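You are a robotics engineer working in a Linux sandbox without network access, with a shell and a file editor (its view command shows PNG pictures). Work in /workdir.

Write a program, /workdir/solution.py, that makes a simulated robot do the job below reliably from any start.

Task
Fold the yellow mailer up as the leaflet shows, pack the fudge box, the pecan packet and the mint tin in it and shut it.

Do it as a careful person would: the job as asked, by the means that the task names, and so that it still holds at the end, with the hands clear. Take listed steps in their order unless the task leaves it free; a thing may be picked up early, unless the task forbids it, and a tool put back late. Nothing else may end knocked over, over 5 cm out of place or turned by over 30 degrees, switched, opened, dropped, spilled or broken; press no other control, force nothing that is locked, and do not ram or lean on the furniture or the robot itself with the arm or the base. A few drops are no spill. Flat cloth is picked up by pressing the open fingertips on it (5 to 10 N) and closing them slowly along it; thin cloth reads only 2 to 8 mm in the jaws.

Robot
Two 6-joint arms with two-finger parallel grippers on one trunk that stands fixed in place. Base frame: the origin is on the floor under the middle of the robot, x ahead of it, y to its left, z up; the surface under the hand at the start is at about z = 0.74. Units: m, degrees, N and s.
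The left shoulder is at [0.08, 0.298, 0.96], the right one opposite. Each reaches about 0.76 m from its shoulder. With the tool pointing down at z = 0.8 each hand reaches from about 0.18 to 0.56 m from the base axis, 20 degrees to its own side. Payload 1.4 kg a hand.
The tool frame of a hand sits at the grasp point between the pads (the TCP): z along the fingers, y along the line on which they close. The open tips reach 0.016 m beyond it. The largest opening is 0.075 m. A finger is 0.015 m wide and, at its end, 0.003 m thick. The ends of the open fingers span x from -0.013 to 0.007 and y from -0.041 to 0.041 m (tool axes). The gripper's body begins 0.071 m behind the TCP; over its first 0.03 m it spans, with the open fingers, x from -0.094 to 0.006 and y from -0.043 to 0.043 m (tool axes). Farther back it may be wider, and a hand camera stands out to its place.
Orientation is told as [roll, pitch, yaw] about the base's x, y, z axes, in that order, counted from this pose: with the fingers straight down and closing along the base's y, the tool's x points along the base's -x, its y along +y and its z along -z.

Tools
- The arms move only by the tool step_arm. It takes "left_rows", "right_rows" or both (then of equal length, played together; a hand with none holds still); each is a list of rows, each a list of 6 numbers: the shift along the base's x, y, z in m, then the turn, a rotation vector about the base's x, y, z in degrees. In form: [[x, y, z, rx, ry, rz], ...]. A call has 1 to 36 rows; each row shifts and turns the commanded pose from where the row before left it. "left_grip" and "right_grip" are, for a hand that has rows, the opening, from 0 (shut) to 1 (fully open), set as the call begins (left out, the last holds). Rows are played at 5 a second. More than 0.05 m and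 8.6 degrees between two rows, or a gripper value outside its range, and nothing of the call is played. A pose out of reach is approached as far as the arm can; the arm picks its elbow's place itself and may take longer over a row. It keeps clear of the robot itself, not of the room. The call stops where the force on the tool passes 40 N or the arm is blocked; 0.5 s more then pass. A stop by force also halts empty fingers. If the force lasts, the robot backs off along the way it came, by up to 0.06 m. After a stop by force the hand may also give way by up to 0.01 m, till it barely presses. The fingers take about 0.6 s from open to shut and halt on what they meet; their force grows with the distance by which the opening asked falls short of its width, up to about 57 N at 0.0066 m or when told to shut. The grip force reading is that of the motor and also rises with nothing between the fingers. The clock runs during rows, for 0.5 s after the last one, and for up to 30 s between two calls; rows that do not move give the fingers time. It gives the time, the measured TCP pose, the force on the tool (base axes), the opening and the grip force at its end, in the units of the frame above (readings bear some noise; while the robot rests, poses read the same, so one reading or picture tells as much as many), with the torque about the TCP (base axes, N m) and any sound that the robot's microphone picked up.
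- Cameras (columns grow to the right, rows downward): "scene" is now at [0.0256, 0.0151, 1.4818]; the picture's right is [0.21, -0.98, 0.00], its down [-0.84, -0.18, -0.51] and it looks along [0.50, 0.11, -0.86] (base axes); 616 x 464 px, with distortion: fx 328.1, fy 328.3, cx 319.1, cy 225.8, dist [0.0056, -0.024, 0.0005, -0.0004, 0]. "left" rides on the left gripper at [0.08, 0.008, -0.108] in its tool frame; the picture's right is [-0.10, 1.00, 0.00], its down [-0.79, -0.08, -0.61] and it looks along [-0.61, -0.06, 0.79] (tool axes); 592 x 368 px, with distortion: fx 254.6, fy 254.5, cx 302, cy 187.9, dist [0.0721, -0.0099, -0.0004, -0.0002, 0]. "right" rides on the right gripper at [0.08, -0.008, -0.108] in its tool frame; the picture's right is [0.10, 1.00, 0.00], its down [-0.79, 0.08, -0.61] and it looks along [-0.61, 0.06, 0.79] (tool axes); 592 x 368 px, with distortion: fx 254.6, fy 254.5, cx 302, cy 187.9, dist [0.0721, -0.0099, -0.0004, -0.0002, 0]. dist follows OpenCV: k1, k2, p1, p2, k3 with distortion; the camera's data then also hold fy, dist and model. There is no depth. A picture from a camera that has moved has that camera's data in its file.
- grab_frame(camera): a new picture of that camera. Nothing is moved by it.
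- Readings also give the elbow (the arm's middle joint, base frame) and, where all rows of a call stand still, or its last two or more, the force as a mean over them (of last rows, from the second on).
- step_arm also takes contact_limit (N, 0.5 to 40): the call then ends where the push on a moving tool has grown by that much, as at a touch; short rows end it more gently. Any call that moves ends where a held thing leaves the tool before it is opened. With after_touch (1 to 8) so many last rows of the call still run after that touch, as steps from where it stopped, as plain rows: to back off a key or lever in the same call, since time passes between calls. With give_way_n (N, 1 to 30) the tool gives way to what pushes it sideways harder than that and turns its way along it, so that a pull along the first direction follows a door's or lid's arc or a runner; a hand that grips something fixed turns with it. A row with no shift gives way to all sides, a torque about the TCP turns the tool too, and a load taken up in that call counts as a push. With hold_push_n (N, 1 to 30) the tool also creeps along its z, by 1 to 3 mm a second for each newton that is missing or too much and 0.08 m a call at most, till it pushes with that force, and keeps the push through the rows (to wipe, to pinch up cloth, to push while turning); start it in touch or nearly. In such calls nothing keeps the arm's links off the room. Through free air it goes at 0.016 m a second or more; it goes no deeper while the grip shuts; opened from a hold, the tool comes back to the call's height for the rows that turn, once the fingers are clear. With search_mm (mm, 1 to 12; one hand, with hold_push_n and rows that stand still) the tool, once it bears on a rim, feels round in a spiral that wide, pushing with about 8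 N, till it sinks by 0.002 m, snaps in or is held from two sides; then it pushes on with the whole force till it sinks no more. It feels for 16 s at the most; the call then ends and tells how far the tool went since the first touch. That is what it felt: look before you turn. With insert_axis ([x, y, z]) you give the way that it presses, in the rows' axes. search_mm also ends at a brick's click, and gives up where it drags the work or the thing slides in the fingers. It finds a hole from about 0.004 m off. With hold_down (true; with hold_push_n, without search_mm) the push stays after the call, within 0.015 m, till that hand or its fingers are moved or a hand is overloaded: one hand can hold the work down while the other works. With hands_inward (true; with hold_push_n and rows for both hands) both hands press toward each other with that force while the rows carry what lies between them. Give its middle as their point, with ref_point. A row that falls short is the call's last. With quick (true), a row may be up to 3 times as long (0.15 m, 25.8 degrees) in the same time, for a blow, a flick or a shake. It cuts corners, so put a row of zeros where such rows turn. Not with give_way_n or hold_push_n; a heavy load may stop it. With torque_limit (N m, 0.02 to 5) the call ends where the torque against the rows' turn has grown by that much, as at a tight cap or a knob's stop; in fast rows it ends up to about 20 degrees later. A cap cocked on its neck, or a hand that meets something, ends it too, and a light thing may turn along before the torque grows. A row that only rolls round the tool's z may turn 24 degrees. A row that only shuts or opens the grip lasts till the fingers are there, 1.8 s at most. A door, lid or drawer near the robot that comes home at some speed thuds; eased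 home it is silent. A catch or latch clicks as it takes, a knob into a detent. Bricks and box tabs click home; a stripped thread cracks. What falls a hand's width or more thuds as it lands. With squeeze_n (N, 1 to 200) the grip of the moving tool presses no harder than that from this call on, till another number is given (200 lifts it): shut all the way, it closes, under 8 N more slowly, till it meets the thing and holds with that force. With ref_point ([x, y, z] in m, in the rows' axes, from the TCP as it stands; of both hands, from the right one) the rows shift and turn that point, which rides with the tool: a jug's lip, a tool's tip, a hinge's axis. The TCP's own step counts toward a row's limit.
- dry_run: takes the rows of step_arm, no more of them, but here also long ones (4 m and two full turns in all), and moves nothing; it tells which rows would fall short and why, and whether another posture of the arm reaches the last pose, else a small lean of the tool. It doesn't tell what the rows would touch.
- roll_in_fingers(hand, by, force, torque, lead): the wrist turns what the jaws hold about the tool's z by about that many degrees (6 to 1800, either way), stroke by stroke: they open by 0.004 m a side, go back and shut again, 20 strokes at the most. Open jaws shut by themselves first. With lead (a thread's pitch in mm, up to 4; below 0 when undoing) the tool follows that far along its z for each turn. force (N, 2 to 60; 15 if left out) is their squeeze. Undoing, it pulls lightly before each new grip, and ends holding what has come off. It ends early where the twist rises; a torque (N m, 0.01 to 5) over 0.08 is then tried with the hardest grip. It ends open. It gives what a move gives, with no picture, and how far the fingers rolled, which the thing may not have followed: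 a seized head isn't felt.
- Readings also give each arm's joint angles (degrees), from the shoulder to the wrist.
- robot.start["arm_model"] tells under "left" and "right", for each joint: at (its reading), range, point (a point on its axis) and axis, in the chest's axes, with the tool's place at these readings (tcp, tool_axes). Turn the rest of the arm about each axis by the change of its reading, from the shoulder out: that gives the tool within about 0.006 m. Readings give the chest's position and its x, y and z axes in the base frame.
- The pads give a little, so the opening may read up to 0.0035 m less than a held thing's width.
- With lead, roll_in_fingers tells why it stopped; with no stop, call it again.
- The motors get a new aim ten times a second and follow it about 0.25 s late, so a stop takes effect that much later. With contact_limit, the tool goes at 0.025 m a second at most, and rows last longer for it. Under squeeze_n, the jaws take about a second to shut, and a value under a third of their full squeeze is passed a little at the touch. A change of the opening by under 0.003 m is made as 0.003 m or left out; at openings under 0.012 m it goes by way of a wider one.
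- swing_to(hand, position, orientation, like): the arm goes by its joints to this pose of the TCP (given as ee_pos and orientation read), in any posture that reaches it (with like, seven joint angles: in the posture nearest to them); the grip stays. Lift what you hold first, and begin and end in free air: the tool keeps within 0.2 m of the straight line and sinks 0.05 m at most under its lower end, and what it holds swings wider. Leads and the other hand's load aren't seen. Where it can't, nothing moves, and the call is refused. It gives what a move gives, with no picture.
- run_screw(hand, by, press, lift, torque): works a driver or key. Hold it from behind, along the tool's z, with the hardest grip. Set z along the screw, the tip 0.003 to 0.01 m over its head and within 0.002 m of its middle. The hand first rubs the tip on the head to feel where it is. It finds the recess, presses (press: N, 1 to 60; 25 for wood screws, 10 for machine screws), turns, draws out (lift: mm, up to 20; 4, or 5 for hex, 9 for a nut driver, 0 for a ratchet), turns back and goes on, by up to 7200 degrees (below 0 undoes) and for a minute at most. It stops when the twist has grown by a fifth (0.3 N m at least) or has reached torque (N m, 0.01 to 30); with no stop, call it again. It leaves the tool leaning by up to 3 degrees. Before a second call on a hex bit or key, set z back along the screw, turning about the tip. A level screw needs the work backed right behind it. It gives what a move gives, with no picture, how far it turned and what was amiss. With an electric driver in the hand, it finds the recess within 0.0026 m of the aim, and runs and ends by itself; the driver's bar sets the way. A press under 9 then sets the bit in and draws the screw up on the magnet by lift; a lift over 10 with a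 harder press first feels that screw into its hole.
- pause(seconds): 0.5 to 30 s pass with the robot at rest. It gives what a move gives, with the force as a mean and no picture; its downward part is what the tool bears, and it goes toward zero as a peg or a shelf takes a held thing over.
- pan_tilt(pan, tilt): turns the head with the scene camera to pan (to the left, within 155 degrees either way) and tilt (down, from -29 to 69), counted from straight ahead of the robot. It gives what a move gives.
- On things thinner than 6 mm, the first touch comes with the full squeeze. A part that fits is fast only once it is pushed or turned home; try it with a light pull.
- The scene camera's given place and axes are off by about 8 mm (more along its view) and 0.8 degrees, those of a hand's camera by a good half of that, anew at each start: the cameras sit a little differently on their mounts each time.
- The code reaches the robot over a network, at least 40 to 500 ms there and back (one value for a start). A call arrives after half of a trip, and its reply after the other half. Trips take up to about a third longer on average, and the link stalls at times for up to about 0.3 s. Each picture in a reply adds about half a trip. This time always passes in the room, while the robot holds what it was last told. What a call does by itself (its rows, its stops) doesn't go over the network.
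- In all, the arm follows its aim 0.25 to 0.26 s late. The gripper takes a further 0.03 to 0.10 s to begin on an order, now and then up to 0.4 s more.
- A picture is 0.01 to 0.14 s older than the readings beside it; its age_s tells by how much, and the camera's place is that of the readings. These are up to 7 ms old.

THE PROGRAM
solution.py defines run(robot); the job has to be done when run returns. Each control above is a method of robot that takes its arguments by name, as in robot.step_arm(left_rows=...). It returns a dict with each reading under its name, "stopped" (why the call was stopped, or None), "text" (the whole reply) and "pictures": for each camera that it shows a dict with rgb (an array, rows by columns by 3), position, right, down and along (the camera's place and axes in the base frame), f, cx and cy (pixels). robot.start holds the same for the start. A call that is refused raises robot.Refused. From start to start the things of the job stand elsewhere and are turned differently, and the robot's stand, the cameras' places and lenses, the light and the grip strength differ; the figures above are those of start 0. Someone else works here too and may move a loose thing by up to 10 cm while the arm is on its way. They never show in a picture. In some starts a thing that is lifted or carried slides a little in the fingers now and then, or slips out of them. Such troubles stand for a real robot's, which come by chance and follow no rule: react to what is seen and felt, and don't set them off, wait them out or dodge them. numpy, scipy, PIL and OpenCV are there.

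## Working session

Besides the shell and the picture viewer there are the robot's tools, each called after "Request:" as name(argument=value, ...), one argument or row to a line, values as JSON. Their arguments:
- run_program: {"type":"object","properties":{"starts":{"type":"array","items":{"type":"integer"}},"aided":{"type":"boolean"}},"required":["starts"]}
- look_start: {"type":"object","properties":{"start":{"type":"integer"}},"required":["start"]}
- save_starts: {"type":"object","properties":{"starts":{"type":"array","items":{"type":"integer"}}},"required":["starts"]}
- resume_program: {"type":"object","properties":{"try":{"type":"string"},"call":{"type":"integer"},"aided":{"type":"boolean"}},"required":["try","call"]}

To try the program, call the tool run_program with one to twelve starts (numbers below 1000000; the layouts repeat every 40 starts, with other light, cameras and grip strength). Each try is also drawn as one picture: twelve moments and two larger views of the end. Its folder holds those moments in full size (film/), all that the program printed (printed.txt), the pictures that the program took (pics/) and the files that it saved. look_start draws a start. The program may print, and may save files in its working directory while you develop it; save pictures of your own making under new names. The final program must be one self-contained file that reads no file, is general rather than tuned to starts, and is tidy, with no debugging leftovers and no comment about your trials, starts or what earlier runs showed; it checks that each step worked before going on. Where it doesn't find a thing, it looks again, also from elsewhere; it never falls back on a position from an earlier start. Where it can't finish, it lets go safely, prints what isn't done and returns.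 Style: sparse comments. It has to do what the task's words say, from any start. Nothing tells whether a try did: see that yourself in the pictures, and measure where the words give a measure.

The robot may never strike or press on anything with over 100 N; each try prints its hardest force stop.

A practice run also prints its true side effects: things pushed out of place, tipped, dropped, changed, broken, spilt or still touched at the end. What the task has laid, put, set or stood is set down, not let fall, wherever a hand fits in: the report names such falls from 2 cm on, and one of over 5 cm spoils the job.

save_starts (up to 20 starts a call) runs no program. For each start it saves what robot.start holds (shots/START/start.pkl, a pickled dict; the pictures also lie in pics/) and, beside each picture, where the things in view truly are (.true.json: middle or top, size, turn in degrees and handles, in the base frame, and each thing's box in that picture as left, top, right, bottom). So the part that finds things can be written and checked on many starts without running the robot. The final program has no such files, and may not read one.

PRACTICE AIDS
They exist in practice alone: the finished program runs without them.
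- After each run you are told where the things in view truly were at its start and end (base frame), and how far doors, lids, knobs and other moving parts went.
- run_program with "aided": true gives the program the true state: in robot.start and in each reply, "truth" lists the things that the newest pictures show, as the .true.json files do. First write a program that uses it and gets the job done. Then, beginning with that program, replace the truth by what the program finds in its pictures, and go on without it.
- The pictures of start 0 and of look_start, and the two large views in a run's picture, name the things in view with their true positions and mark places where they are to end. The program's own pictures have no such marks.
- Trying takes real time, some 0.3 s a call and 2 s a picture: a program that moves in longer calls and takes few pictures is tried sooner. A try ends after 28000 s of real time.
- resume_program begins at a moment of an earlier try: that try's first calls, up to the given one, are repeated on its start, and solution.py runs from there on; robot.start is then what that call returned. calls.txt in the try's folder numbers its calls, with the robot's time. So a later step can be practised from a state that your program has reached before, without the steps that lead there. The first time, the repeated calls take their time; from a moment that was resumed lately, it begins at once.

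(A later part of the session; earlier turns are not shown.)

```bash
cd /workdir && sed -n 1,330p steps.py
```

```text
from sight import *

END = {'back': 1, 'front': -1}
FACING = {'back': 0, 'front': 180}
STATION = .45, 0
SIDE_WAY = (160, 66, 50), (134, 80, 60), (108, 87, 72), (90, 92, 85)
SIDE_HOLD = 91, 51, 90, 40
WALL_WAY = (35, 0, 55), (32, 15, 52), (28, 30, 48), (22, 45, 36), (16, 60, 22), (11, 75, 10), (7, 90, 0), (2, 115, -3), (-3, 147, -10)


def laid(x, y, yaw):
    """The mailer's frame for a place on the table; at yaw 0 its lid points away from the robot."""
    return np.array([x, y, TABLE]), turn(Z, yaw - 90)


def within(frame, pose):
    return frame[0] + frame[1] @ pose[0], frame[1] @ pose[1]


def between(stages, steps):
    stages = np.array(stages, float)
    for a, b in zip(stages, stages[1:]):
        n = int(np.abs((b - a) / steps).max()) + 1
        yield from (a + (b - a) * k / n for k in range(1, n + 1))


class Flap:
    """A panel as something to take hold of: a point of its crease, the ways out from it and along it, and its length."""

    def __init__(self, panel, side, crease, out, along, length):
        self.panel, self.side, self.length = panel, side, MM * length
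        self.crease, self.out, self.along = MM * np.r_[crease, 0], out, along
        self.parent = PANELS[panel][0]

    def grip(self, bent, up=0, lean=28, camera=1):
        """The pinch on it in the mailer's frame, with itself and its parent folded by these angles."""
        R, t = fold({self.parent: up, self.panel: bent})[self.panel]
        tip = self.crease + (self.length - .019) * self.out + MM * (2 + lean / 6) * self.along
        return MM * t + R @ tip, hand_axes(R @ (self.out * cos(lean) + self.along * sin(lean)), -camera * R @ self.along)


EARS = {(side, wall): Flap(f'{side} {wall} ear', side, (90 * s, 82 * end), s * X, end * Y, 48.3) for side, s in SIGN.items() for wall, end in END.items()}
FRONTS = [Flap('front', side, (38 * s, -54), -Y, s * X, 65) for side, s in SIGN.items()]
HOLDS = {side: Flap('front', side, (56 * s, -54), -Y, s * X, 65) for side, s in SIGN.items()}
LINERS = {side: Flap(side + ' liner', side, (167 * s, -27), s * X, Y, 62.9) for side, s in SIGN.items()}


def span_pose(hinge, inward, camera, lean, roll, width, push=0):
    """Open jaws across a flat panel: one fingertip stays just behind its crease and bears the push."""
    T = turn(np.cross(Z, inward), roll)
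    lever = T @ inward * (width / 2 + .0015)
    tip = hinge + .0015 * inward + (.0007 + .006 * sin(abs(lean))) * Z - lever
    return tip, T @ hand_axes(Z * cos(lean) + camera * sin(lean), camera), np.r_[-push * Z, np.cross(lever, -push * Z)]


class Folder(Sight):
    def point(self, side, x, y, z):
        """A point of the mailer's frame in mm, with x toward that side."""
        return self.t + MM * self.vector(side, x, y, z)

    def vector(self, side, x, y, z):
        return self.R @ [SIGN[side] * x, y, z]

    def axes(self, side, elevation, azimuth, camera=(0, -1, 0)):
        return hand_axes(self.vector(side, *slope(elevation, azimuth)), self.vector(side, *camera))

    def placed(self, pose):
        return within((self.t, self.R), pose)

    def lay(self, near=0):
        return np.array([*self.t[:2], near + wrap(self.yaw() + 90 - near)])

    def width(self, hand):
        return self.reply[hand + '_grip_width']

    def hover(self, hand, tip, R, width, shift):
        self.play({hand: self.swing(hand, tip, R, shift)}, **{hand + '_grip': width / .075})
        self.settle(hand)

    def approach(self, tracks, **options):
        """Brings hands near the mailer, and makes sure that it still lies where it was."""
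        self.play(tracks(), **options)
        if not self.holder and apart(self.glance()[0], self.t, self.yaw()) > 7:
            self.away(*tracks())
            if self.locate() > 4:
                raise Moved('the mailer has moved')
            self.play(tracks(), **options)
        for hand in tracks():
            self.settle(hand)

    def near(self, hand, tip, R, width, shift):
        self.approach(lambda: {hand: self.swing(hand, tip, R, shift)}, **{hand + '_grip': width / .075})

    def skim(self, hand, start, end, R):
        """Moves the fingertips along the table; where they catch on it, tries again a little higher."""
        for lift in (0, .003, .006):
            self.move(hand, (start + .012 * unit(start - end) + (.012 + lift) * Z, R), (start + lift * Z,), step=.007)
            self.say('low', hand)
            if self.move(hand, (end + lift * Z,), step=.005, hold=1, contact_limit=15):
                return
        raise Trouble('the fingers catch on something')

    def lift(self, hand, *shifts):
        self.arm[hand].q = self.arm[hand].joints(self.reply)
        self.move(hand, (None, None, 0 * Z), *[(self.tip(hand) + shift,) for shift in shifts])

    def release(self, hand, width=.03, back=.05):
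        self.move(hand, (None, None, 0 * Z), hold=1)
        self.move(hand, (None,), grip=width / .075, hold=3)
        tip, R = self.arm[hand].place()
        self.move(hand, (tip - back * R[:, 2],))

    def withdraw(self, hand):
        """Opens a hand where it is and lifts it clear."""
        self.arm[hand].q, self.arm[hand].force = self.arm[hand].joints(self.reply), np.zeros(6)
        with suppress(Trouble):
            self.move(hand, (None,), hold=1)
            self.move(hand, (None,), grip=min(self.width(hand) + .025, .075) / .075, squeeze_n=200, hold=3)
        for shift in (-.04 * self.felt(hand)[1][:, 2], .06 * Z):
            with suppress(Trouble):
                self.lift(hand, shift)

    def span(self, hand, flap, place):
        """Catches a flat panel's edge with one finger and rolls it up, so that it stays raised a little."""
        length = flap.length
        wide = min(.075, length + .016)
        behind, level = (wide - length) / 2, -np.degrees(.0035 / wide)
        edge, place = place[0] - length * place[1], (place[0] + behind * place[1], *place[1:])
        self.near(hand, *span_pose(*place, 10, wide)[:2], wide, .08 * Z)
        held = 0
        for tilt in (0, -1.3, 1.3, -1.3, -2.5, 0):
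            tip, R, _ = span_pose(*place, 10, wide)
            self.move(hand, (tip + .011 * Z, R), step=.02, hold=1)
            self.move(hand, span_pose(*place, 10, wide, 1), span_pose(*place, 10, wide, 11), step=.004)
            while held < 2:
                self.move(hand, span_pose(*place, level + tilt, wide, 11), step=.005, hold=1)
                self.move(hand, span_pose(*place, level + tilt, length + behind, 11), step=.002, hold=6, grip=(length - .012) / .075, squeeze_n=8)
                width = self.width(hand)
                on_top = width < length - .009 and (edge - self.tip(hand)) @ place[1] + width / 2 < .0035
                self.say('caught', hand)
                self.move(hand, *[span_pose(*place, a, width, 11) for a in np.linspace(0, 42, 7)], step=.01)
                self.say('rolled', hand)
                caught = self.reply[hand + '_gripper_force'] > 2
                self.move(hand, span_pose(*place, 42, wide, 11), grip=wide / .075, step=.01, hold=2)
                if not caught:
                    break
                held += 1
            self.lift(hand, .012 * Z, .04 * Z - .02 * place[1])
            if held == 2:
                break
            if on_top:
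                place = place[0] - .003 * place[1], *place[1:]
        self.lift(hand, .03 * Z)
        self.say('spanned', hand)
        if not held:
            raise Trouble(f'the edge of the {flap.panel} was not caught')
        self.expect(flap.panel, 24 if flap.panel == 'front' else 18)

    def span_place(self, flap, camera, lean):
        return self.t + self.R @ flap.crease, -self.R @ flap.out, camera * self.R @ flap.along, lean

    def plan_span(self, flap):
        """The best margin, hand and place for spanning that panel."""
        plans = []
        for hand, camera, lean in product(HANDS, (-1, 1), (0, 8, -8, 16)):
            place = self.span_place(flap, camera, lean)
            poses = [span_pose(*place, roll, flap.length - .012) for roll in (-3, 20, 42)]
            poses.append((poses[-1][0] + .05 * Z, poses[-1][1]))
            plans.append((min(self.arm[hand].margin(poses), 25) - abs(lean) / 4 - 25 * ((flap.panel, hand) in self.shunned), hand, place))
        return max(plans, key=lambda plan: plan[0])

    def first_bend(self, flap):
        """The angle at which a panel is pinched: the hand has to clear the table."""
        return max(self.angles[flap.panel], 22 if self.angles.get(flap.parent, 0) > 25 else 55)

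    def take(self, hand, flap, lean=28, camera=1):
        """Raises a panel if need be, brings one finger under it and pinches it."""
        up = self.angles.get(flap.parent, 0)
        if up < 25 and self.angles[flap.panel] < 12:
            _, spanner, place = self.plan_span(flap)
            self.away(OTHER[spanner])
            self.shunned.add((flap.panel, spanner))
            self.span(spanner, flap, place)
            self.shunned.remove((flap.panel, spanner))
            if spanner != hand:
                self.away(spanner)
            self.locate()
        raised = self.angles[flap.panel]
        tip, R = self.placed(flap.grip(self.first_bend(flap), up, lean, camera))
        if up > 25 or raised > 36:
            self.near(hand, tip, R, .045, .02 * Z - .04 * R[:, 2])
            self.move(hand, (tip - .04 * R[:, 2], R), (tip,), step=.01, hold=1)
            return self.pinch(hand, flap.panel)
        out = self.R @ flap.out
        edge = self.t + self.R @ flap.crease + flap.length * (out * cos(raised) + Z * sin(raised))
        middle = edge - .019 * (out * cos(55) + Z * sin(55)) + .0225 * (Z * cos(55) - out * sin(55))
        start = tip + out * ((middle - tip) @ out) + Z * (max(middle[2], TABLE + .0155 + .0075 * sin(abs(lean))) - tip[2])
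        way = out + Z * max(0, raised - 22) / 23
        self.near(hand, start, R, .045, .04 * way + .04 * Z)
        self.skim(hand, start + .025 * way, start, R)
        self.say('scooped', hand)
        self.doubts[flap.panel] = 20
        self.pinch(hand, flap.panel, tip)

    def pinch(self, hand, panel, tip=None, squeeze=200):
        self.move(hand, (tip,), grip=0, squeeze_n=squeeze, step=.003, hold=4 + (squeeze < 200))
        self.say('pinched', hand)
        self.check_hold(hand, panel)

    def check_hold(self, hand, panel):
        if self.width(hand) < .001:
            raise Trouble(f'the {panel} is not in the fingers')

    def carry(self, hand, grip, stages, push=0):
        """Leads the pinched mailer through stages: x, y, yaw and the angles that the grip takes."""
        steps = [.02, .02, 6, 6, 6][:len(stages[0])]
        self.move(hand, *[(*within(laid(*s[:3]), grip(*s[3:])), -push * Z) for s in between(stages, steps)], hold=1)
        self.t, self.R = laid(*stages[-1][:3])
        self.check_hold(hand, 'mailer')

    def outline(self):
        frames = fold(self.angles)
        return MM * np.concatenate([frames[name][1] + panel[3] @ frames[name][0].T for name, panel in PANELS.items()])

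    def inland(self, x):
        return max(x, self.edge + .09)

    def lane(self, x, y, yaw, outline):
        """The place nearest to x at which the mailer, so turned, is clear of the robot, the table's edge and the leaflet."""
        ahead, aside, _ = laid(0, 0, yaw)[1] @ outline.T
        leaflet = np.interp(y + aside, self.foot[:, 1], self.foot[:, 0])
        return np.array([min(max(self.inland(x), .12 - ahead.min()), (leaflet - ahead).min() - .015), y, yaw])

    def plan_carry(self, hand, grip, goal, swing):
        """How much of the way to the goal would be left and its cost, and the stages that this hand can lead it through."""
        here, outline, arm, plans = self.lay(), self.outline(), self.arm[hand], []
        try:
            first = arm.posture(*self.placed(grip))
        except OutOfReach:
            return (np.inf, 0), [here]
        for x, y in ((.38, 0), (.34, 0), (.36, .05), (.36, -.05)):
            yaws = np.linspace(here[2], here[2] + swing, int(abs(swing) / 15) + 2)
            stages = [here, *[self.lane(x, y, yaw, outline) for yaw in yaws], (*goal[:2], yaws[-1])]
            q, least, done = first, 20, [here]
            for stage in between(stages, (.04, .04, 15)):
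                q, error = arm.real.solve(*within(laid(*stage), grip), q)
                room = arm.room(q) if error < 5e-4 else 0
                if room < 7:
                    break
                least = min(least, room)
                done.append(stage)
            left = abs(done[-1][2] - yaws[-1]) + 400 * np.linalg.norm(done[-1][:2] - goal[:2])
            plans.append(((round(left / 5), abs(swing) / 20 + 40 * abs(y) - least), done))
        return min(plans, key=lambda plan: plan[0])

    def wall_start(self, hand, wall):
        return self.lane(.42 if wall == 'front' else .39, .06 * SIGN[hand], FACING[wall] - SIGN[hand] * WALL_WAY[0][0], self.outline())

    def ears(self, wall):
        """The ear by which each hand may raise this wall; its other ear has to stay flat."""
        sides = [side for side in HANDS if self.angles[f'{OTHER[side]} {wall} ear'] < 8]
        return {side if wall == 'back' else OTHER[side]: EARS[side, wall] for side in sides}

    def flap_room(self, hand, flap, lean=28, camera=1, bends=()):
        up = self.angles.get(flap.parent, 0)
        poses = [self.placed(flap.grip(bent, up, lean, camera)) for bent in (self.first_bend(flap), *bends)]
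        room = self.arm[hand].margin([(poses[0][0] - .04 * poses[0][1][:, 2] + .02 * Z, poses[0][1]), *poses])
        if room < 3 or up > 25 or self.angles[flap.panel] > 12:
            return room
        on_table = (self.t + self.R @ (flap.crease + (flap.length + .012) * flap.out))[0] > self.edge + .02
        return min(room, self.plan_span(flap)[0] + 2) if on_table else -1

    def wall_way(self, hand, wall):
        start, goal, s, now = self.lay(FACING[wall]), self.wall_start(hand, wall), SIGN[hand], self.angles[wall]
        way = [(np.interp(up, [30, 90], [goal[0], self.inland(.42)]), s * np.interp(up, [0, 90], [.06, .04]), FACING[wall] - s * yaw, up, bent) for yaw, up, bent in WALL_WAY]
        return [(*start, now, self.first_bend(self.ears(wall)[hand])), *[stage for stage in way if stage[3] > now - 5]]

    def ready_hand(self, wall):
        """The hand that can raise this wall from where the mailer lies."""
        for hand, ear in self.ears(wall).items():
            way = self.wall_way(hand, wall)
            poses = [within(laid(*s[:3]), ear.grip(s[4], s[3])) for s in between(way, (.04, .04, 15, 15, 15))]
            if abs(way[0][2] - way[1][2]) < 40 and self.flap_room(hand, ear) > 6 and self.arm[hand].margin(poses) > 4:
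                return hand

    def leads(self, wall):
        """Ways to take the mailer by a flap toward a place from which this wall is raised: the best for each place and sense of turning."""
        plans = {}
        flaps = [*FRONTS, *self.ears('back').values(), *self.ears('front').values()] if self.angles['front'] < 25 else FRONTS
        for flap in flaps:
            goals = [self.wall_start(hand, wall) for hand, ear in self.ears(wall).items() if flap.parent != wall or flap is ear]
            cost = 6 * (flap.panel == 'front') + 8 * (self.angles[flap.panel] < 12)
            for hand, lean, camera in product(HANDS, (0, -18, 18), (1, -1)):
                if self.flap_room(hand, flap, lean, camera, (70, 85)) > 5:
                    for goal, sense in product(goals, (0, -360)):
                        (left, effort), stages = self.plan_carry(hand, flap.grip(85, 0, lean, camera), goal, (goal[2] - self.lay()[2]) % 360 + sense)
                        plans.setdefault((goal[2], sense), []).append(((left, effort + cost), stages, hand, flap, lean, camera))
        return sorted((min(ways, key=lambda plan: plan[0]) for ways in plans.values()), key=lambda plan: plan[0])

    def plan_lead(self, wall):
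        """The first of the fewest leads after which this wall can be raised."""
        queue = [(self, None)]
        for state, first in queue:
            for plan in state.leads(wall):
                (_, stages, _, flap, *_), future = plan, copy(state)
                (future.t, future.R), future.shunned = laid(*stages[-1]), set()
                future.angles = {**state.angles, flap.panel: max(state.angles[flap.panel], 42)}
                if future.ready_hand(wall):
                    return first or plan
                if len(queue) < 14 and len(stages) > 2:
                    queue.append((future, first or plan))
        return queue[1][1] if queue[1:] else None

    def draw(self, spot, way):
        """Presses the fingertips on something that lies on the table and draws it along."""
        hand, heading, plans = LEFT if spot[1] > 0 else RIGHT, np.degrees(np.arctan2(way[1], way[0])), []
        for lean, aside, camera in product((15, 30, 42, 55), (0, -35, 35), (90, -90)):
            R = hand_axes(slope(90 - lean, heading + aside), slope(0, heading + aside + camera))
            plans.append((min(self.arm[hand].margin([(spot, R), (spot + .03 * Z, R), (spot + way, R)]), 16) - lean / 25 - abs(aside) / 50, R))
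        self.note('draw', max(p[0] for p in plans), np.argmax([p[0] for p in plans]))
        R = max(plans, key=lambda plan: plan[0])[1]
        self.hover(hand, spot, R, 0, .07 * Z + .03 * unit(way))
        self.move(hand, (spot + .02 * Z, R), (spot,), (None, None, -7 * Z), step=.01, hold=1)
        self.say('on', hand)
        self.move(hand, (spot + way,), step=.01, hold=1)
        self.say('drawn', hand)
        self.lift(hand, .07 * Z)
        self.away(hand)

    def drag(self):
```

```bash
cd /workdir && sed -n 330,661p steps.py; cat sight.py
```

```text
    def drag(self):
        way = np.r_[self.lane(.4, 0, self.lay()[2], self.outline())[:2] - self.t[:2], 0]
        self.draw(self.t + .003 * Z, way)
        self.t = self.t + .7 * way
        self.locate()

    def lead(self, wall):
        plan = self.plan_lead(wall)
        if not plan:
            return self.drag()
        _, stages, hand, flap, lean, camera = plan
        self.note('lead', plan[0], np.round(stages[-1], 2), hand, flap.panel, lean, camera)
        self.take(hand, flap, lean, camera)
        stages = [(*stages[0], self.first_bend(flap)), *[(*stage, 85) for stage in stages]]
        self.expect(flap.panel, max(self.angles[flap.panel], 42), 3 if self.angles[flap.panel] > 60 else 10)
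        self.carry(hand, lambda bent: flap.grip(bent, 0, lean, camera), stages)
        self.let_go(hand)

    def let_go(self, hand):
        self.say('let go', hand)
        self.release(hand, .04)
        self.holder, self.angles['front'] = None, min(self.angles['front'], 75)
        self.away(hand)
        self.locate()

    def raise_wall(self, wall):
        """By one of its ears, bends a wall well over and brings it back."""
        for _ in range(5):
            hand = self.ready_hand(wall)
            if hand:
                break
            self.lead(wall)
            self.shunned.clear()
        else:
            raise Trouble('the mailer could not be turned')
        ear, s = self.ears(wall)[hand], SIGN[hand]
        self.take(hand, ear)
        stages = self.wall_way(hand, wall)
        grip = lambda up, bent: ear.grip(bent, up)
        self.doubts.update({wall: 35, ear.panel: 20})
        self.carry(hand, grip, stages, 2)
        self.say('top', hand)
        self.carry(hand, grip, [*stages[:-4:-1], (self.inland(.4), -.05 * s, 180 - 28 * s, 82, 0) if wall == 'front' else (self.inland(.4), 0, 0, 75, 0)], 0)
        self.expect(wall, 72, 3 if wall == 'front' else 12)
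        self.expect(ear.panel, 5, 10 if wall == 'back' else 3)
        self.say('back', hand)
        self.let_go(hand)

    def sweep(self, hand, wall):
        """Pushes an ear in with the fingertips, as far as its crease goes."""
        s, end, up = SIGN[hand], END[wall], self.angles[wall]

        def pose(bent, gap=0):
            R, t = fold({wall: up, f'{hand} {wall} ear': bent})[f'{hand} {wall} ear']
            tip = MM * np.maximum(t + R @ [s * 124, end * 70, -4 - gap], [-np.inf, -np.inf, 11])
            return self.t + self.R @ tip, self.axes(hand, 55, end * np.interp(bent, [0, 140], [10, -20]), (-1, -.6, .8))
        tip, R = pose(0, 16)
        self.hover(hand, tip, R, 0, self.vector(hand, .045, 0, .07))
        self.move(hand, (tip + self.vector(hand, .045, 0, .005), R), (tip,), step=.015)
        self.say('behind', hand)
        self.move(hand, *map(pose, range(0, 91, 10)), step=.01)
        self.say('90', hand)
        self.move(hand, *map(pose, range(100, 151, 10)), step=.01, hold=1)
        self.say('swept', hand)
        self.move(hand, pose(120, 6), (self.point(hand, 125, end * 18, 30),), (self.point(hand, 160, end * 18, 90),), step=.02)
        self.say('out', hand)

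    def fold_ear(self, hand, wall):
        ear = f'{hand} {wall} ear'
        for _ in range(3):
            self.sweep(hand, wall)
            self.expect(ear, 76, 30)
            self.locate()
            if self.angles[ear] > 35:
                return self.expect(ear, 76)
            self.note('TROUBLE', 'ear', ear)
        raise Trouble(f'the {ear} does not stay in')

    def hold_front(self, hand):
        """Takes the front wall, brings the mailer to its place and holds it down; that wall leans out, so its ears are off the sides."""
        if self.holder == hand:
            return
        if self.holder:
            self.let_go(self.holder)
        flap = HOLDS[hand]
        self.take(hand, flap, 22, -1)
        self.carry(hand, lambda bent: flap.grip(bent, 0, 22, -1), [(*self.lay(), self.first_bend(flap)), (*self.lay(), 78), (self.inland(.4), 0, 0, 78)])
        self.move(hand, (None, None, self.vector(hand, 0, 1.2, -6)), hold=1)
        self.holder, self.angles['front'] = hand, 78
        self.locate()
        self.say('held', hand)

    def tilt_front(self, hand, angle):
        tip, R = self.arm[hand].place()
        crease, swing = self.point(hand, 0, -54, 0), turn(self.R[:, 0], self.angles['front'] - angle)
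        self.move(hand, (crease + swing @ (tip - crease), swing @ R, -6 * Z), step=.004, hold=1)
        self.angles['front'] = angle

    def fold_ears(self, hand):
        self.hold_front(OTHER[hand])
        if self.angles[hand + ' liner'] < 10:
            self.span(hand, LINERS[hand], self.span_place(LINERS[hand], -1, 8))
            self.locate()
        for wall in ('back', 'front'):
            self.fold_ear(hand, wall)
        self.crease_side(hand)
        if hand == LEFT:
            self.away(hand)

    def press(self, hand, force):
        self.move(hand, (None, None, -force * Z), hold=1)

    def side_pose(self, hand, x, z, elevation=90, lean=28):
        """A pose whose jaws close across the hand's own side of the mailer."""
        back = cos(lean) * slope(elevation, 0) - sin(lean) * Y
        return self.point(hand, x, np.interp(z, [20, 50], [-12, -22]), z), hand_axes(self.vector(hand, *back), self.vector(hand, 0, -1, 0))

    def side_way(self, hand, *stages, **options):
        self.move(hand, *[self.side_pose(hand, *stage) for stage in stages], **{'step': .012, **options})

    def stand(self, hand):
        """Stands a half raised side up between the open jaws and pinches it together with the front ear."""
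        if self.angles['front'] > 80:
            self.tilt_front(OTHER[hand], 78)
        self.side_way(hand, (200, 127, 50), grip=.6, step=.03, hold=1)
        self.settle(hand)
        self.side_way(hand, (152, 69, 50), (140, 68, 56), (116, 68, 68, 30), (94, 63, 85, 38), (92, 51, 90, 38), step=.012)
        self.say('stood', hand)
        self.doubts[hand + ' wall'] = 30
        self.tilt_front(OTHER[hand], 89)
        self.say('front', *HANDS)
        self.pinch(hand, 'side wall')
        if self.width(hand) < .0036:
            raise Trouble(f'the {hand} front ear is not in the fingers')
        self.expect(hand + ' wall', 88)
        self.press(hand, 8)

    def crease_side(self, hand):
        """Stands a side up and lets it spring back half way; from there it cannot lever the ears up."""
        tip, R = self.side_pose(hand, 237, 10, 42)
        self.hover(hand, tip, R, 0, self.vector(hand, .012, 0, .06))
        self.skim(hand, tip, self.side_pose(hand, 216, 10, 42)[0], R)
        self.say('under', hand)
        self.side_way(hand, (199, 24, 43), (180, 46, 46), *SIDE_WAY, step=.015, hold=3)
        self.say('stood', hand)
        self.side_way(hand, SIDE_WAY[1], (185, 75, 55), (205, 140, 60), step=.02)
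        self.expect(hand + ' wall', 42)
        self.expect(hand + ' liner', 24)

    def right_back(self, hand):
        """Brings the back wall upright by its ear; the other side, pressed against its other ear, keeps it so."""
        ear = EARS[hand, 'back']
        up, bent = self.angles['back'], self.angles[ear.panel]
        self.hover(hand, *self.placed(ear.grip(bent, up, 42)), .03, .085 * Z)
        self.move(hand, self.placed(ear.grip(bent, up, 42)), step=.012)
        self.pinch(hand, ear.panel, squeeze=14)
        self.move(hand, *[self.placed(ear.grip(88, a, 42)) for a in np.linspace(up, 90, 6)], (None, None, self.vector(hand, 0, -1.5, -2)), step=.008, hold=1)
        self.say('upright', hand)
        self.move(OTHER[hand], (None, None, self.vector(OTHER[hand], -4, 0, -11)), hold=2)
        self.release(hand, .025, .07)
        self.move(hand, self.side_pose(hand, 130, 150, 70))
        self.expect('back', 86, 10)

    def crease_rim(self, hand):
        """Stands a half raised side up and bends it over close to its top: under a longer lever, the liner's crease may yield instead."""
        def arc(radius, angle, inward=0, down=0):
            return *self.side_pose(hand, 96 - radius * sin(angle), 69 + radius * cos(angle), 88), self.vector(hand, -inward, 0, -down)
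        self.side_way(hand, (225, 140, 50), (238, 40, 44), grip=0, step=.03)
        self.settle(hand)
        self.side_way(hand, (232, 32, 43), (185, 34, 44), (172, 52, 47), *SIDE_WAY, step=.015)
        self.say('stood', hand)
        for radius in (21, 27, 33):
            self.move(hand, arc(radius, 10), step=.006, hold=1)
            self.move(hand, arc(radius, 40, 3, 2), arc(radius, 65, 3, 4.5), step=.004, hold=2)
            self.say('bent', hand)
            if (self.tip(hand) - arc(radius, 65)[0]) @ self.vector(hand, 1, 0, 0) < .009:
                break
        self.follow(hand, [arc(radius, 85, 1, 5), arc(radius, 102, 0, 5)])
        self.lift(hand, .07 * Z)
        self.expect(hand + ' rim', 50)

    def roll(self, hand):
        """Stands a half raised side up and rolls its liner over the ears, down between the open jaws."""
        self.side_way(hand, (225, 140, 50), (225, 60, 46), grip=.85, squeeze_n=200, step=.03)
        self.settle(hand)
        self.side_way(hand, (165, 54, 50), (110, 59, 50), (93, 68, 50), (74, 75, 52), (68, 74, 70), step=.01, hold=1)
        self.say('stood', hand)
        self.side_way(hand, (74, 66, 82), (80, 54, 92), grip=.044 / .075, step=.004)
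        self.say('down', hand)
        self.side_way(hand, (88, 53, 92), grip=.02 / .075, hold=2)
        self.say('narrow', hand)
        self.side_way(hand, (88, 40, 94), grip=.026 / .075, step=.005, hold=1)
        self.say('half', hand)
        self.side_way(hand, (87, 19, 96), step=.006)
        self.say('low', hand)
        self.expect(hand + ' liner', 62)
        for squeeze in (30, 45):
            self.move(hand, (None,), grip=0, squeeze_n=squeeze, hold=7)
            self.say('squeezed', hand)
            if self.width(hand) < .014:
                break
        return .007 < self.width(hand) < .014

    def lock(self, hand):
        """Drags the liner down in a light grip, so that its tabs go into their slots."""
        drags = 0
        for _ in range(7):
            self.side_way(hand, (89, 27, 94), grip=.016 / .075, squeeze_n=200, hold=1)
            self.say('eased', hand)
            self.move(hand, (None,), grip=0, squeeze_n=9, hold=6)
            self.say('gripped', hand)
            if self.reply[hand + '_gripper_force'] < 17:
                self.move(hand, (None, None, -13 * Z), (self.arm[hand].place()[0] - .012 * Z,), step=.004, hold=1)
                self.say('dragged', hand)
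                self.press(hand, 0)
                drags += 1
            if 'click' in self.sounds or drags == 3:
                break
        self.t = self.t + self.R[:, 0] * ((self.tip(hand) - self.point(hand, 90, 0, 0)) @ self.R[:, 0])

    def leave_side(self, hand):
        self.side_way(hand, (90, 40), (90, 88), grip=.3, squeeze_n=200, step=.03)
        self.settle(hand)
        self.say('off', hand)

    def seat(self, hand):
        """Feels for the rim with the fingertips and presses it down."""
        for x in (87, 92, 82):
            self.side_way(hand, (x, 84), grip=0, hold=3)
            self.follow(hand, [(*self.side_pose(hand, x, z), 0 * Z) for z in (78, 72)])
            self.move(hand, (self.arm[hand].place()[0] - .012 * Z,), step=.004, hold=1)
            self.say('felt', hand)
            if self.tip(hand)[2] > TABLE + .066:
                self.press(hand, 14)
                self.say('seated', hand)
                break
        self.lift(hand, .04 * Z)

    def hold_side(self, hand):
        self.hover(hand, *self.side_pose(hand, *SIDE_HOLD), .035, .06 * Z)
        self.side_way(hand, SIDE_HOLD)
        self.pinch(hand, 'side wall', squeeze=20)
        self.press(hand, 8)
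        self.say('holds', hand)

    def try_side(self, hand):
        self.locate()
        if self.angles[hand + ' wall'] < 25:
            self.crease_side(hand)
        if self.angles[hand + ' rim'] < 25:
            self.crease_rim(hand)
        if self.angles[hand + ' wall'] > 75:
            self.side_way(hand, (90, 110), step=.03)
            self.settle(hand)
            self.seat(hand)
        elif self.roll(hand):
            self.lock(hand)
            self.leave_side(hand)
            self.seat(hand)
        else:
            self.leave_side(hand)
        self.side_way(hand, (120, 140, 80), (215, 150, 60), step=.03)

    def attempt(self, step, hand):
        """Tells whether a hand's step went through; if not, that hand backs off, and the other keeps its hold."""
        try:
            step(hand)
        except Trouble as trouble:
            self.note('TROUBLE', step.__name__, trouble, self.where())
            self.withdraw(hand)
            self.side_way(hand, (215, 150, 60), step=.03)
            return False
        return True

    def persist(self, step, hand):
        for _ in range(4):
            self.locate()
            if self.attempt(step, hand):
                return
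        raise Trouble(f'the {hand} hand does not get hold of the mailer')

    def close_side(self, hand):
        """Locks this hand's side while the other hand holds the box."""
        wall, self.sounds = hand + ' wall', ''
        for _ in range(5):
            self.attempt(self.try_side, hand)
            self.expect(wall, 90 if 'click' in self.sounds else 65, 25)
            self.locate()
            if self.angles[wall] > 75 and 'click' in self.sounds:
                for panel, angle in ((wall, 90), (hand + ' rim', 87), (hand + ' liner', 92), ('front', 90), ('back', 90)):
                    self.expect(panel, angle, 2)
                return
            self.sounds = ''
            self.note('TROUBLE', 'not locked', hand)
        raise Hopeless(f'the {hand} side does not lock')

    def fold_left_side(self):
        self.hold_front(LEFT)
        self.persist(self.stand, RIGHT)
        self.release(LEFT, .04)
        self.holder = RIGHT
        self.persist(self.right_back, LEFT)
        self.close_side(LEFT)

    def fold_right_side(self):
        self.hold_side(LEFT)
        if self.holder == RIGHT:
            self.release(RIGHT, .04, .03)
            self.move(RIGHT, self.side_pose(RIGHT, 130, 150, 70))
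            self.expect('right wall', 46, 10)
        self.holder = LEFT
        self.close_side(RIGHT)
        self.away(RIGHT)

    def centre(self):
        """Slides the box, held by a side, to where its lid is in reach."""
        x, y, yaw = self.lay()
        if self.holder or abs(x - STATION[0]) > .015 or abs(y) > .025 or abs(yaw) > 7:
            hand = self.holder or (LEFT if y > 0 else RIGHT)
            if not self.holder:
                self.hold_side(hand)
            self.slide(hand)

    def slide(self, hand, y=0):
        tip, R = self.side_pose(hand, *SIDE_HOLD)
        grip = self.R.T @ (tip - self.t), self.R.T @ R
        self.press(hand, 0)
        self.carry(hand, lambda: grip, [self.lay(), (STATION[0], y, 0)])
        self.release(hand, .03, .06)
        self.holder = None
        self.away(hand)
        self.locate()
from see import *

VANTAGES = (55, 90, 180, .13), (75, 150, 120, .1), (55, 135, 230, .11), (70, 110, 70, .11), (40, 80, 170, .14)


def apart(shape, t, yaw):
    """How far, in mm, the mailer's flaps lie from where that place and turn would have them."""
    return np.linalg.norm(shape.t - t) / MM + 2 * abs(wrap(shape.yaw - yaw))


def hand_axes(back, camera):
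    """Tool axes from the direction fingertip to wrist and the side on which the camera is to be."""
    z = -unit(back)
    x = unit(camera - z * (z @ camera))
    return np.array([x, np.cross(z, x), z]).T


def slope(elevation, azimuth):
    return np.array([cos(elevation) * cos(azimuth), cos(elevation) * sin(azimuth), sin(elevation)])


def vantage(target, back, camera, distance):
    """A pose from which a hand's camera sees the target past the fingertips."""
    R = hand_axes(back, camera)
    return target - distance * R @ unit([-.082, 0, .124]), R


class Sight(Body):
    """Keeps the mailer's frame (t, R), and fits the arms and cameras to pictures of the flat blank."""

    def __init__(self, robot):
        super().__init__(robot)
        self.start = {key: robot.start[key] for key in ('arm_model', 'chest axes', 'chest position')}
        self.error = {h: np.zeros(18) for h in HANDS}
        self.scene_error, self.backdrop = (np.zeros(3), np.eye(3)), 0
        self.angles, self.doubts = dict.fromkeys(PANELS, 0.), {}

    def mount(self, hand, error):
        """A hand camera's place and axes, seen from the fingertips."""
        s = -SIGN[hand]
        along = unit([-.609, -.06 * s, .791])
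        right = unit(np.cross([-.787, -.078 * s, -.612], along))
        return [.08, .0078 * s, -.1083] - TIP + error[12:15], rotation(error[15:]) @ np.array([right, np.cross(along, right), along]).T

    def look(self, camera):
        return self.view(camera, self.call('grab_frame', camera=camera)['pictures'][camera])

    def view(self, camera, picture):
        view = View(picture)
        if camera == 'scene':
            view.p, view.R = view.p + self.scene_error[0], self.scene_error[1] @ view.R
            view.hidden |= self.backdrop
            for hand in HANDS:
                (tip, R), elbow = self.felt(hand), np.array(self.reply[hand + '_elbow'])
                view.hide_hand(tip, R, self.reply[hand + '_grip_width'], 4)
                for limb in ((self.arm[hand].real.points[0], elbow, .075), (elbow, tip + R @ [-.04, 0, -.25], .07), (tip + R @ [-.04, 0, -.13], tip + R @ [-.06, 0, -.22], .08),
                             (tip + R @ [0, 0, -.128], tip + R @ [.083, 0, -.128], .028)):
                    view.hide_limb(*limb)
            return view
        arm = self.arm[camera]
        place, axes = self.mount(camera, np.zeros(18))
        view.q = arm.read.solve(view.p - view.R @ axes.T @ place, view.R @ axes.T, arm.joints(self.reply), .1)[0]
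        view.tip, view.tool = arm.place(view.q)
        place, axes = self.mount(camera, self.error[camera])
        view.p, view.R = view.tip + view.tool @ place, view.tool @ axes
        return view

    def note_backdrop(self, view, leaflet):
        """Keeps which pixels tell nothing of the mailer: the robot's chest, and yellow things beyond the work."""
        x, y = np.meshgrid(*map(np.arange, view.hidden.shape[::-1]))
        ground = view.on_plane(np.stack([x, y], -1), TABLE).reshape(*x.shape, 3)
        beyond = ((ground - leaflet[0]) @ unit(np.cross(leaflet[1] - leaflet[0], Z)) > .008) | (abs(ground[..., 1]) > .58)
        self.backdrop = cv2.dilate(np.uint8(beyond & (view.share > .33)), np.ones((5, 5))) | (ground[..., 0] < .21)

    def away(self, *hands):
        self.play({h: self.swing(h, np.array([.25, -SIGN[h] * .45, 1.]), turn(Y, -20) @ DOWN) for h in hands or HANDS})

    def shoot(self, hand):
        view, width = self.look(hand), self.reply[hand + '_grip_width']
        corners = [np.array([.0065, s * (width / 2 + .001), 0]) for s in ((-1, 1) if width > .01 else (0,))]
        tips = [(corner, view.apex(view.project(view.tip + view.tool @ corner))) for corner in corners]
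        view.hide_hand(view.tip, view.tool, width)
        t, yaw, _ = find_blank(view, self.t, 48, self.yaw() + np.arange(-8, 9, 2))
        fits = (copy(view), t, turn(Z, yaw)), (copy(view), self.t, self.R)
        share, view, t, R = max(((place_camera(*fit), *fit) for fit in fits), key=lambda fit: fit[0])
        if share > .65:
            return dict(hand=hand, q=view.q, p=R.T @ (view.p - t), R=R.T @ view.R, lens=(view.K, view.dist), tips=[tip for tip in tips if tip[1] is not None])

    def yaw(self):
        return np.degrees(np.arctan2(self.R[1, 0], self.R[0, 0]))

    def adjust(self, shots, seen_from_above):
        """Fits the arms' errors and the blank's place to the hand cameras' shots."""
        spread = np.r_[[.035] * 6, [.003] * 3, [.009] * 3, [.007] * 3, [.008] * 3]
        lens = View.__new__(View)

        def unpack(x):
            return dict(zip(HANDS, x[:36].reshape(2, 18) * spread)), seen_from_above.t + np.r_[.02 * x[36:38], 0], turn(Z, seen_from_above.yaw + 3 * x[38])

        def residuals(x):
            errors, t, R = unpack(x)
            chains, parts = {h: Chain(self.start, h, errors[h][:12]) for h in HANDS}, [x / 1.5]
            for shot in shots:
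                tip, tool = chains[shot['hand']].forward(shot['q'])[:2]
                (lens.p, lens.R), (lens.K, lens.dist) = self.mount(shot['hand'], errors[shot['hand']]), shot['lens']
                seen = R @ shot['R'] @ lens.R.T
                parts += [(t + R @ shot['p'] - seen @ lens.p - tip) / .002, rotvec(seen @ tool.T) / .008]
                parts += [(lens.project(corner) - pixel) / .7 for corner, pixel in shot['tips']]
            return np.concatenate(parts)
        self.error, self.t, self.R = unpack(least_squares(residuals, np.zeros(39), 5))
        for h in HANDS:
            self.arm[h].real = Chain(self.start, h, self.error[h][:12])

    def survey(self):
        """Finds the flat blank and the leaflet from above, then fits both arms and all cameras to the blank."""
        self.away()
        scene = self.look('scene')
        t, yaw, share = find_blank(scene, (.42, 0), 320, range(0, 360, 4))
        if share < .65:
            raise Trouble('the flat mailer is not in sight')
        blank, shots = Shape(scene, t, yaw, self.angles).fitted(self.angles, {}), []
        self.t, self.R = blank.t, turn(Z, blank.yaw)
        self.align(scene)
        for hand in HANDS:
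            s = -SIGN[hand]
            for elevation, azimuth, camera, distance in VANTAGES:
                for pull in (0, .04, .08, .12):
                    target = self.t + self.R @ [0, .02, 0] + pull * unit((self.arm[hand].real.points[0] - self.t) * [1, 1, 0])
                    try:
                        self.play({hand: self.swing(hand, *vantage(target, slope(elevation, s * azimuth), slope(0, s * camera), distance))}, 3, **{hand + '_grip': 1})
                    except OutOfReach:
                        continue
                    shot = self.shoot(hand)
                    if apart(find_mailer(self.look('scene'), blank.t, blank.yaw, self.angles, {})[0], blank.t, blank.yaw) > 12:
                        raise Moved('the mailer has moved')
                    if shot:
                        shots.append(shot)
                        self.adjust(shots, blank)
                    break
            self.away(hand)
            if sum(shot['hand'] == hand for shot in shots) < 2:
                raise Trouble(f'the {hand} camera does not see the mailer')
        scene = self.look('scene')
        if apart(find_mailer(scene, blank.t, blank.yaw, self.angles, {})[0], blank.t, blank.yaw) > 4:
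            raise Moved('the mailer has moved')
        self.align(scene)
        self.surveyed()

    def align(self, scene):
        """Fits the scene camera to the blank, and finds the leaflet with it."""
        place_camera(scene, self.t, self.R, (.01, .025))
        self.scene_error = scene.p - scene.told[0], scene.R @ scene.told[1].T
        score, foot = find_leaflet(scene)
        if score < .8:
            raise Trouble('the leaflet is not in sight')
        self.foot, self.edge = foot, foot[:, 0].mean() - .46
        self.note_backdrop(scene, foot)

    def expect(self, panel, angle, doubt=3):
        self.angles[panel], self.doubts[panel] = angle, doubt

    def glance(self):
        shape, share = find_mailer(self.look('scene'), self.t, self.yaw(), self.angles, self.doubts)
        self.seen(shape, share)
        return shape, share

    def locate(self):
        """Finds the mailer and the angles of its doubtful panels from above; tells how far it is from where it was thought to be."""
        shape, share = self.glance()
        if share < .6:
            raise Trouble('the mailer does not look as it should')
        moved = apart(shape, self.t, self.yaw())
        self.t, self.R = shape.t, turn(Z, shape.yaw)
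        self.angles.update({name: shape.angles[name] for name, doubt in self.doubts.items() if doubt > 5})
        self.doubts = {name: min(doubt, 10) for name, doubt in self.doubts.items()}
        return moved
```

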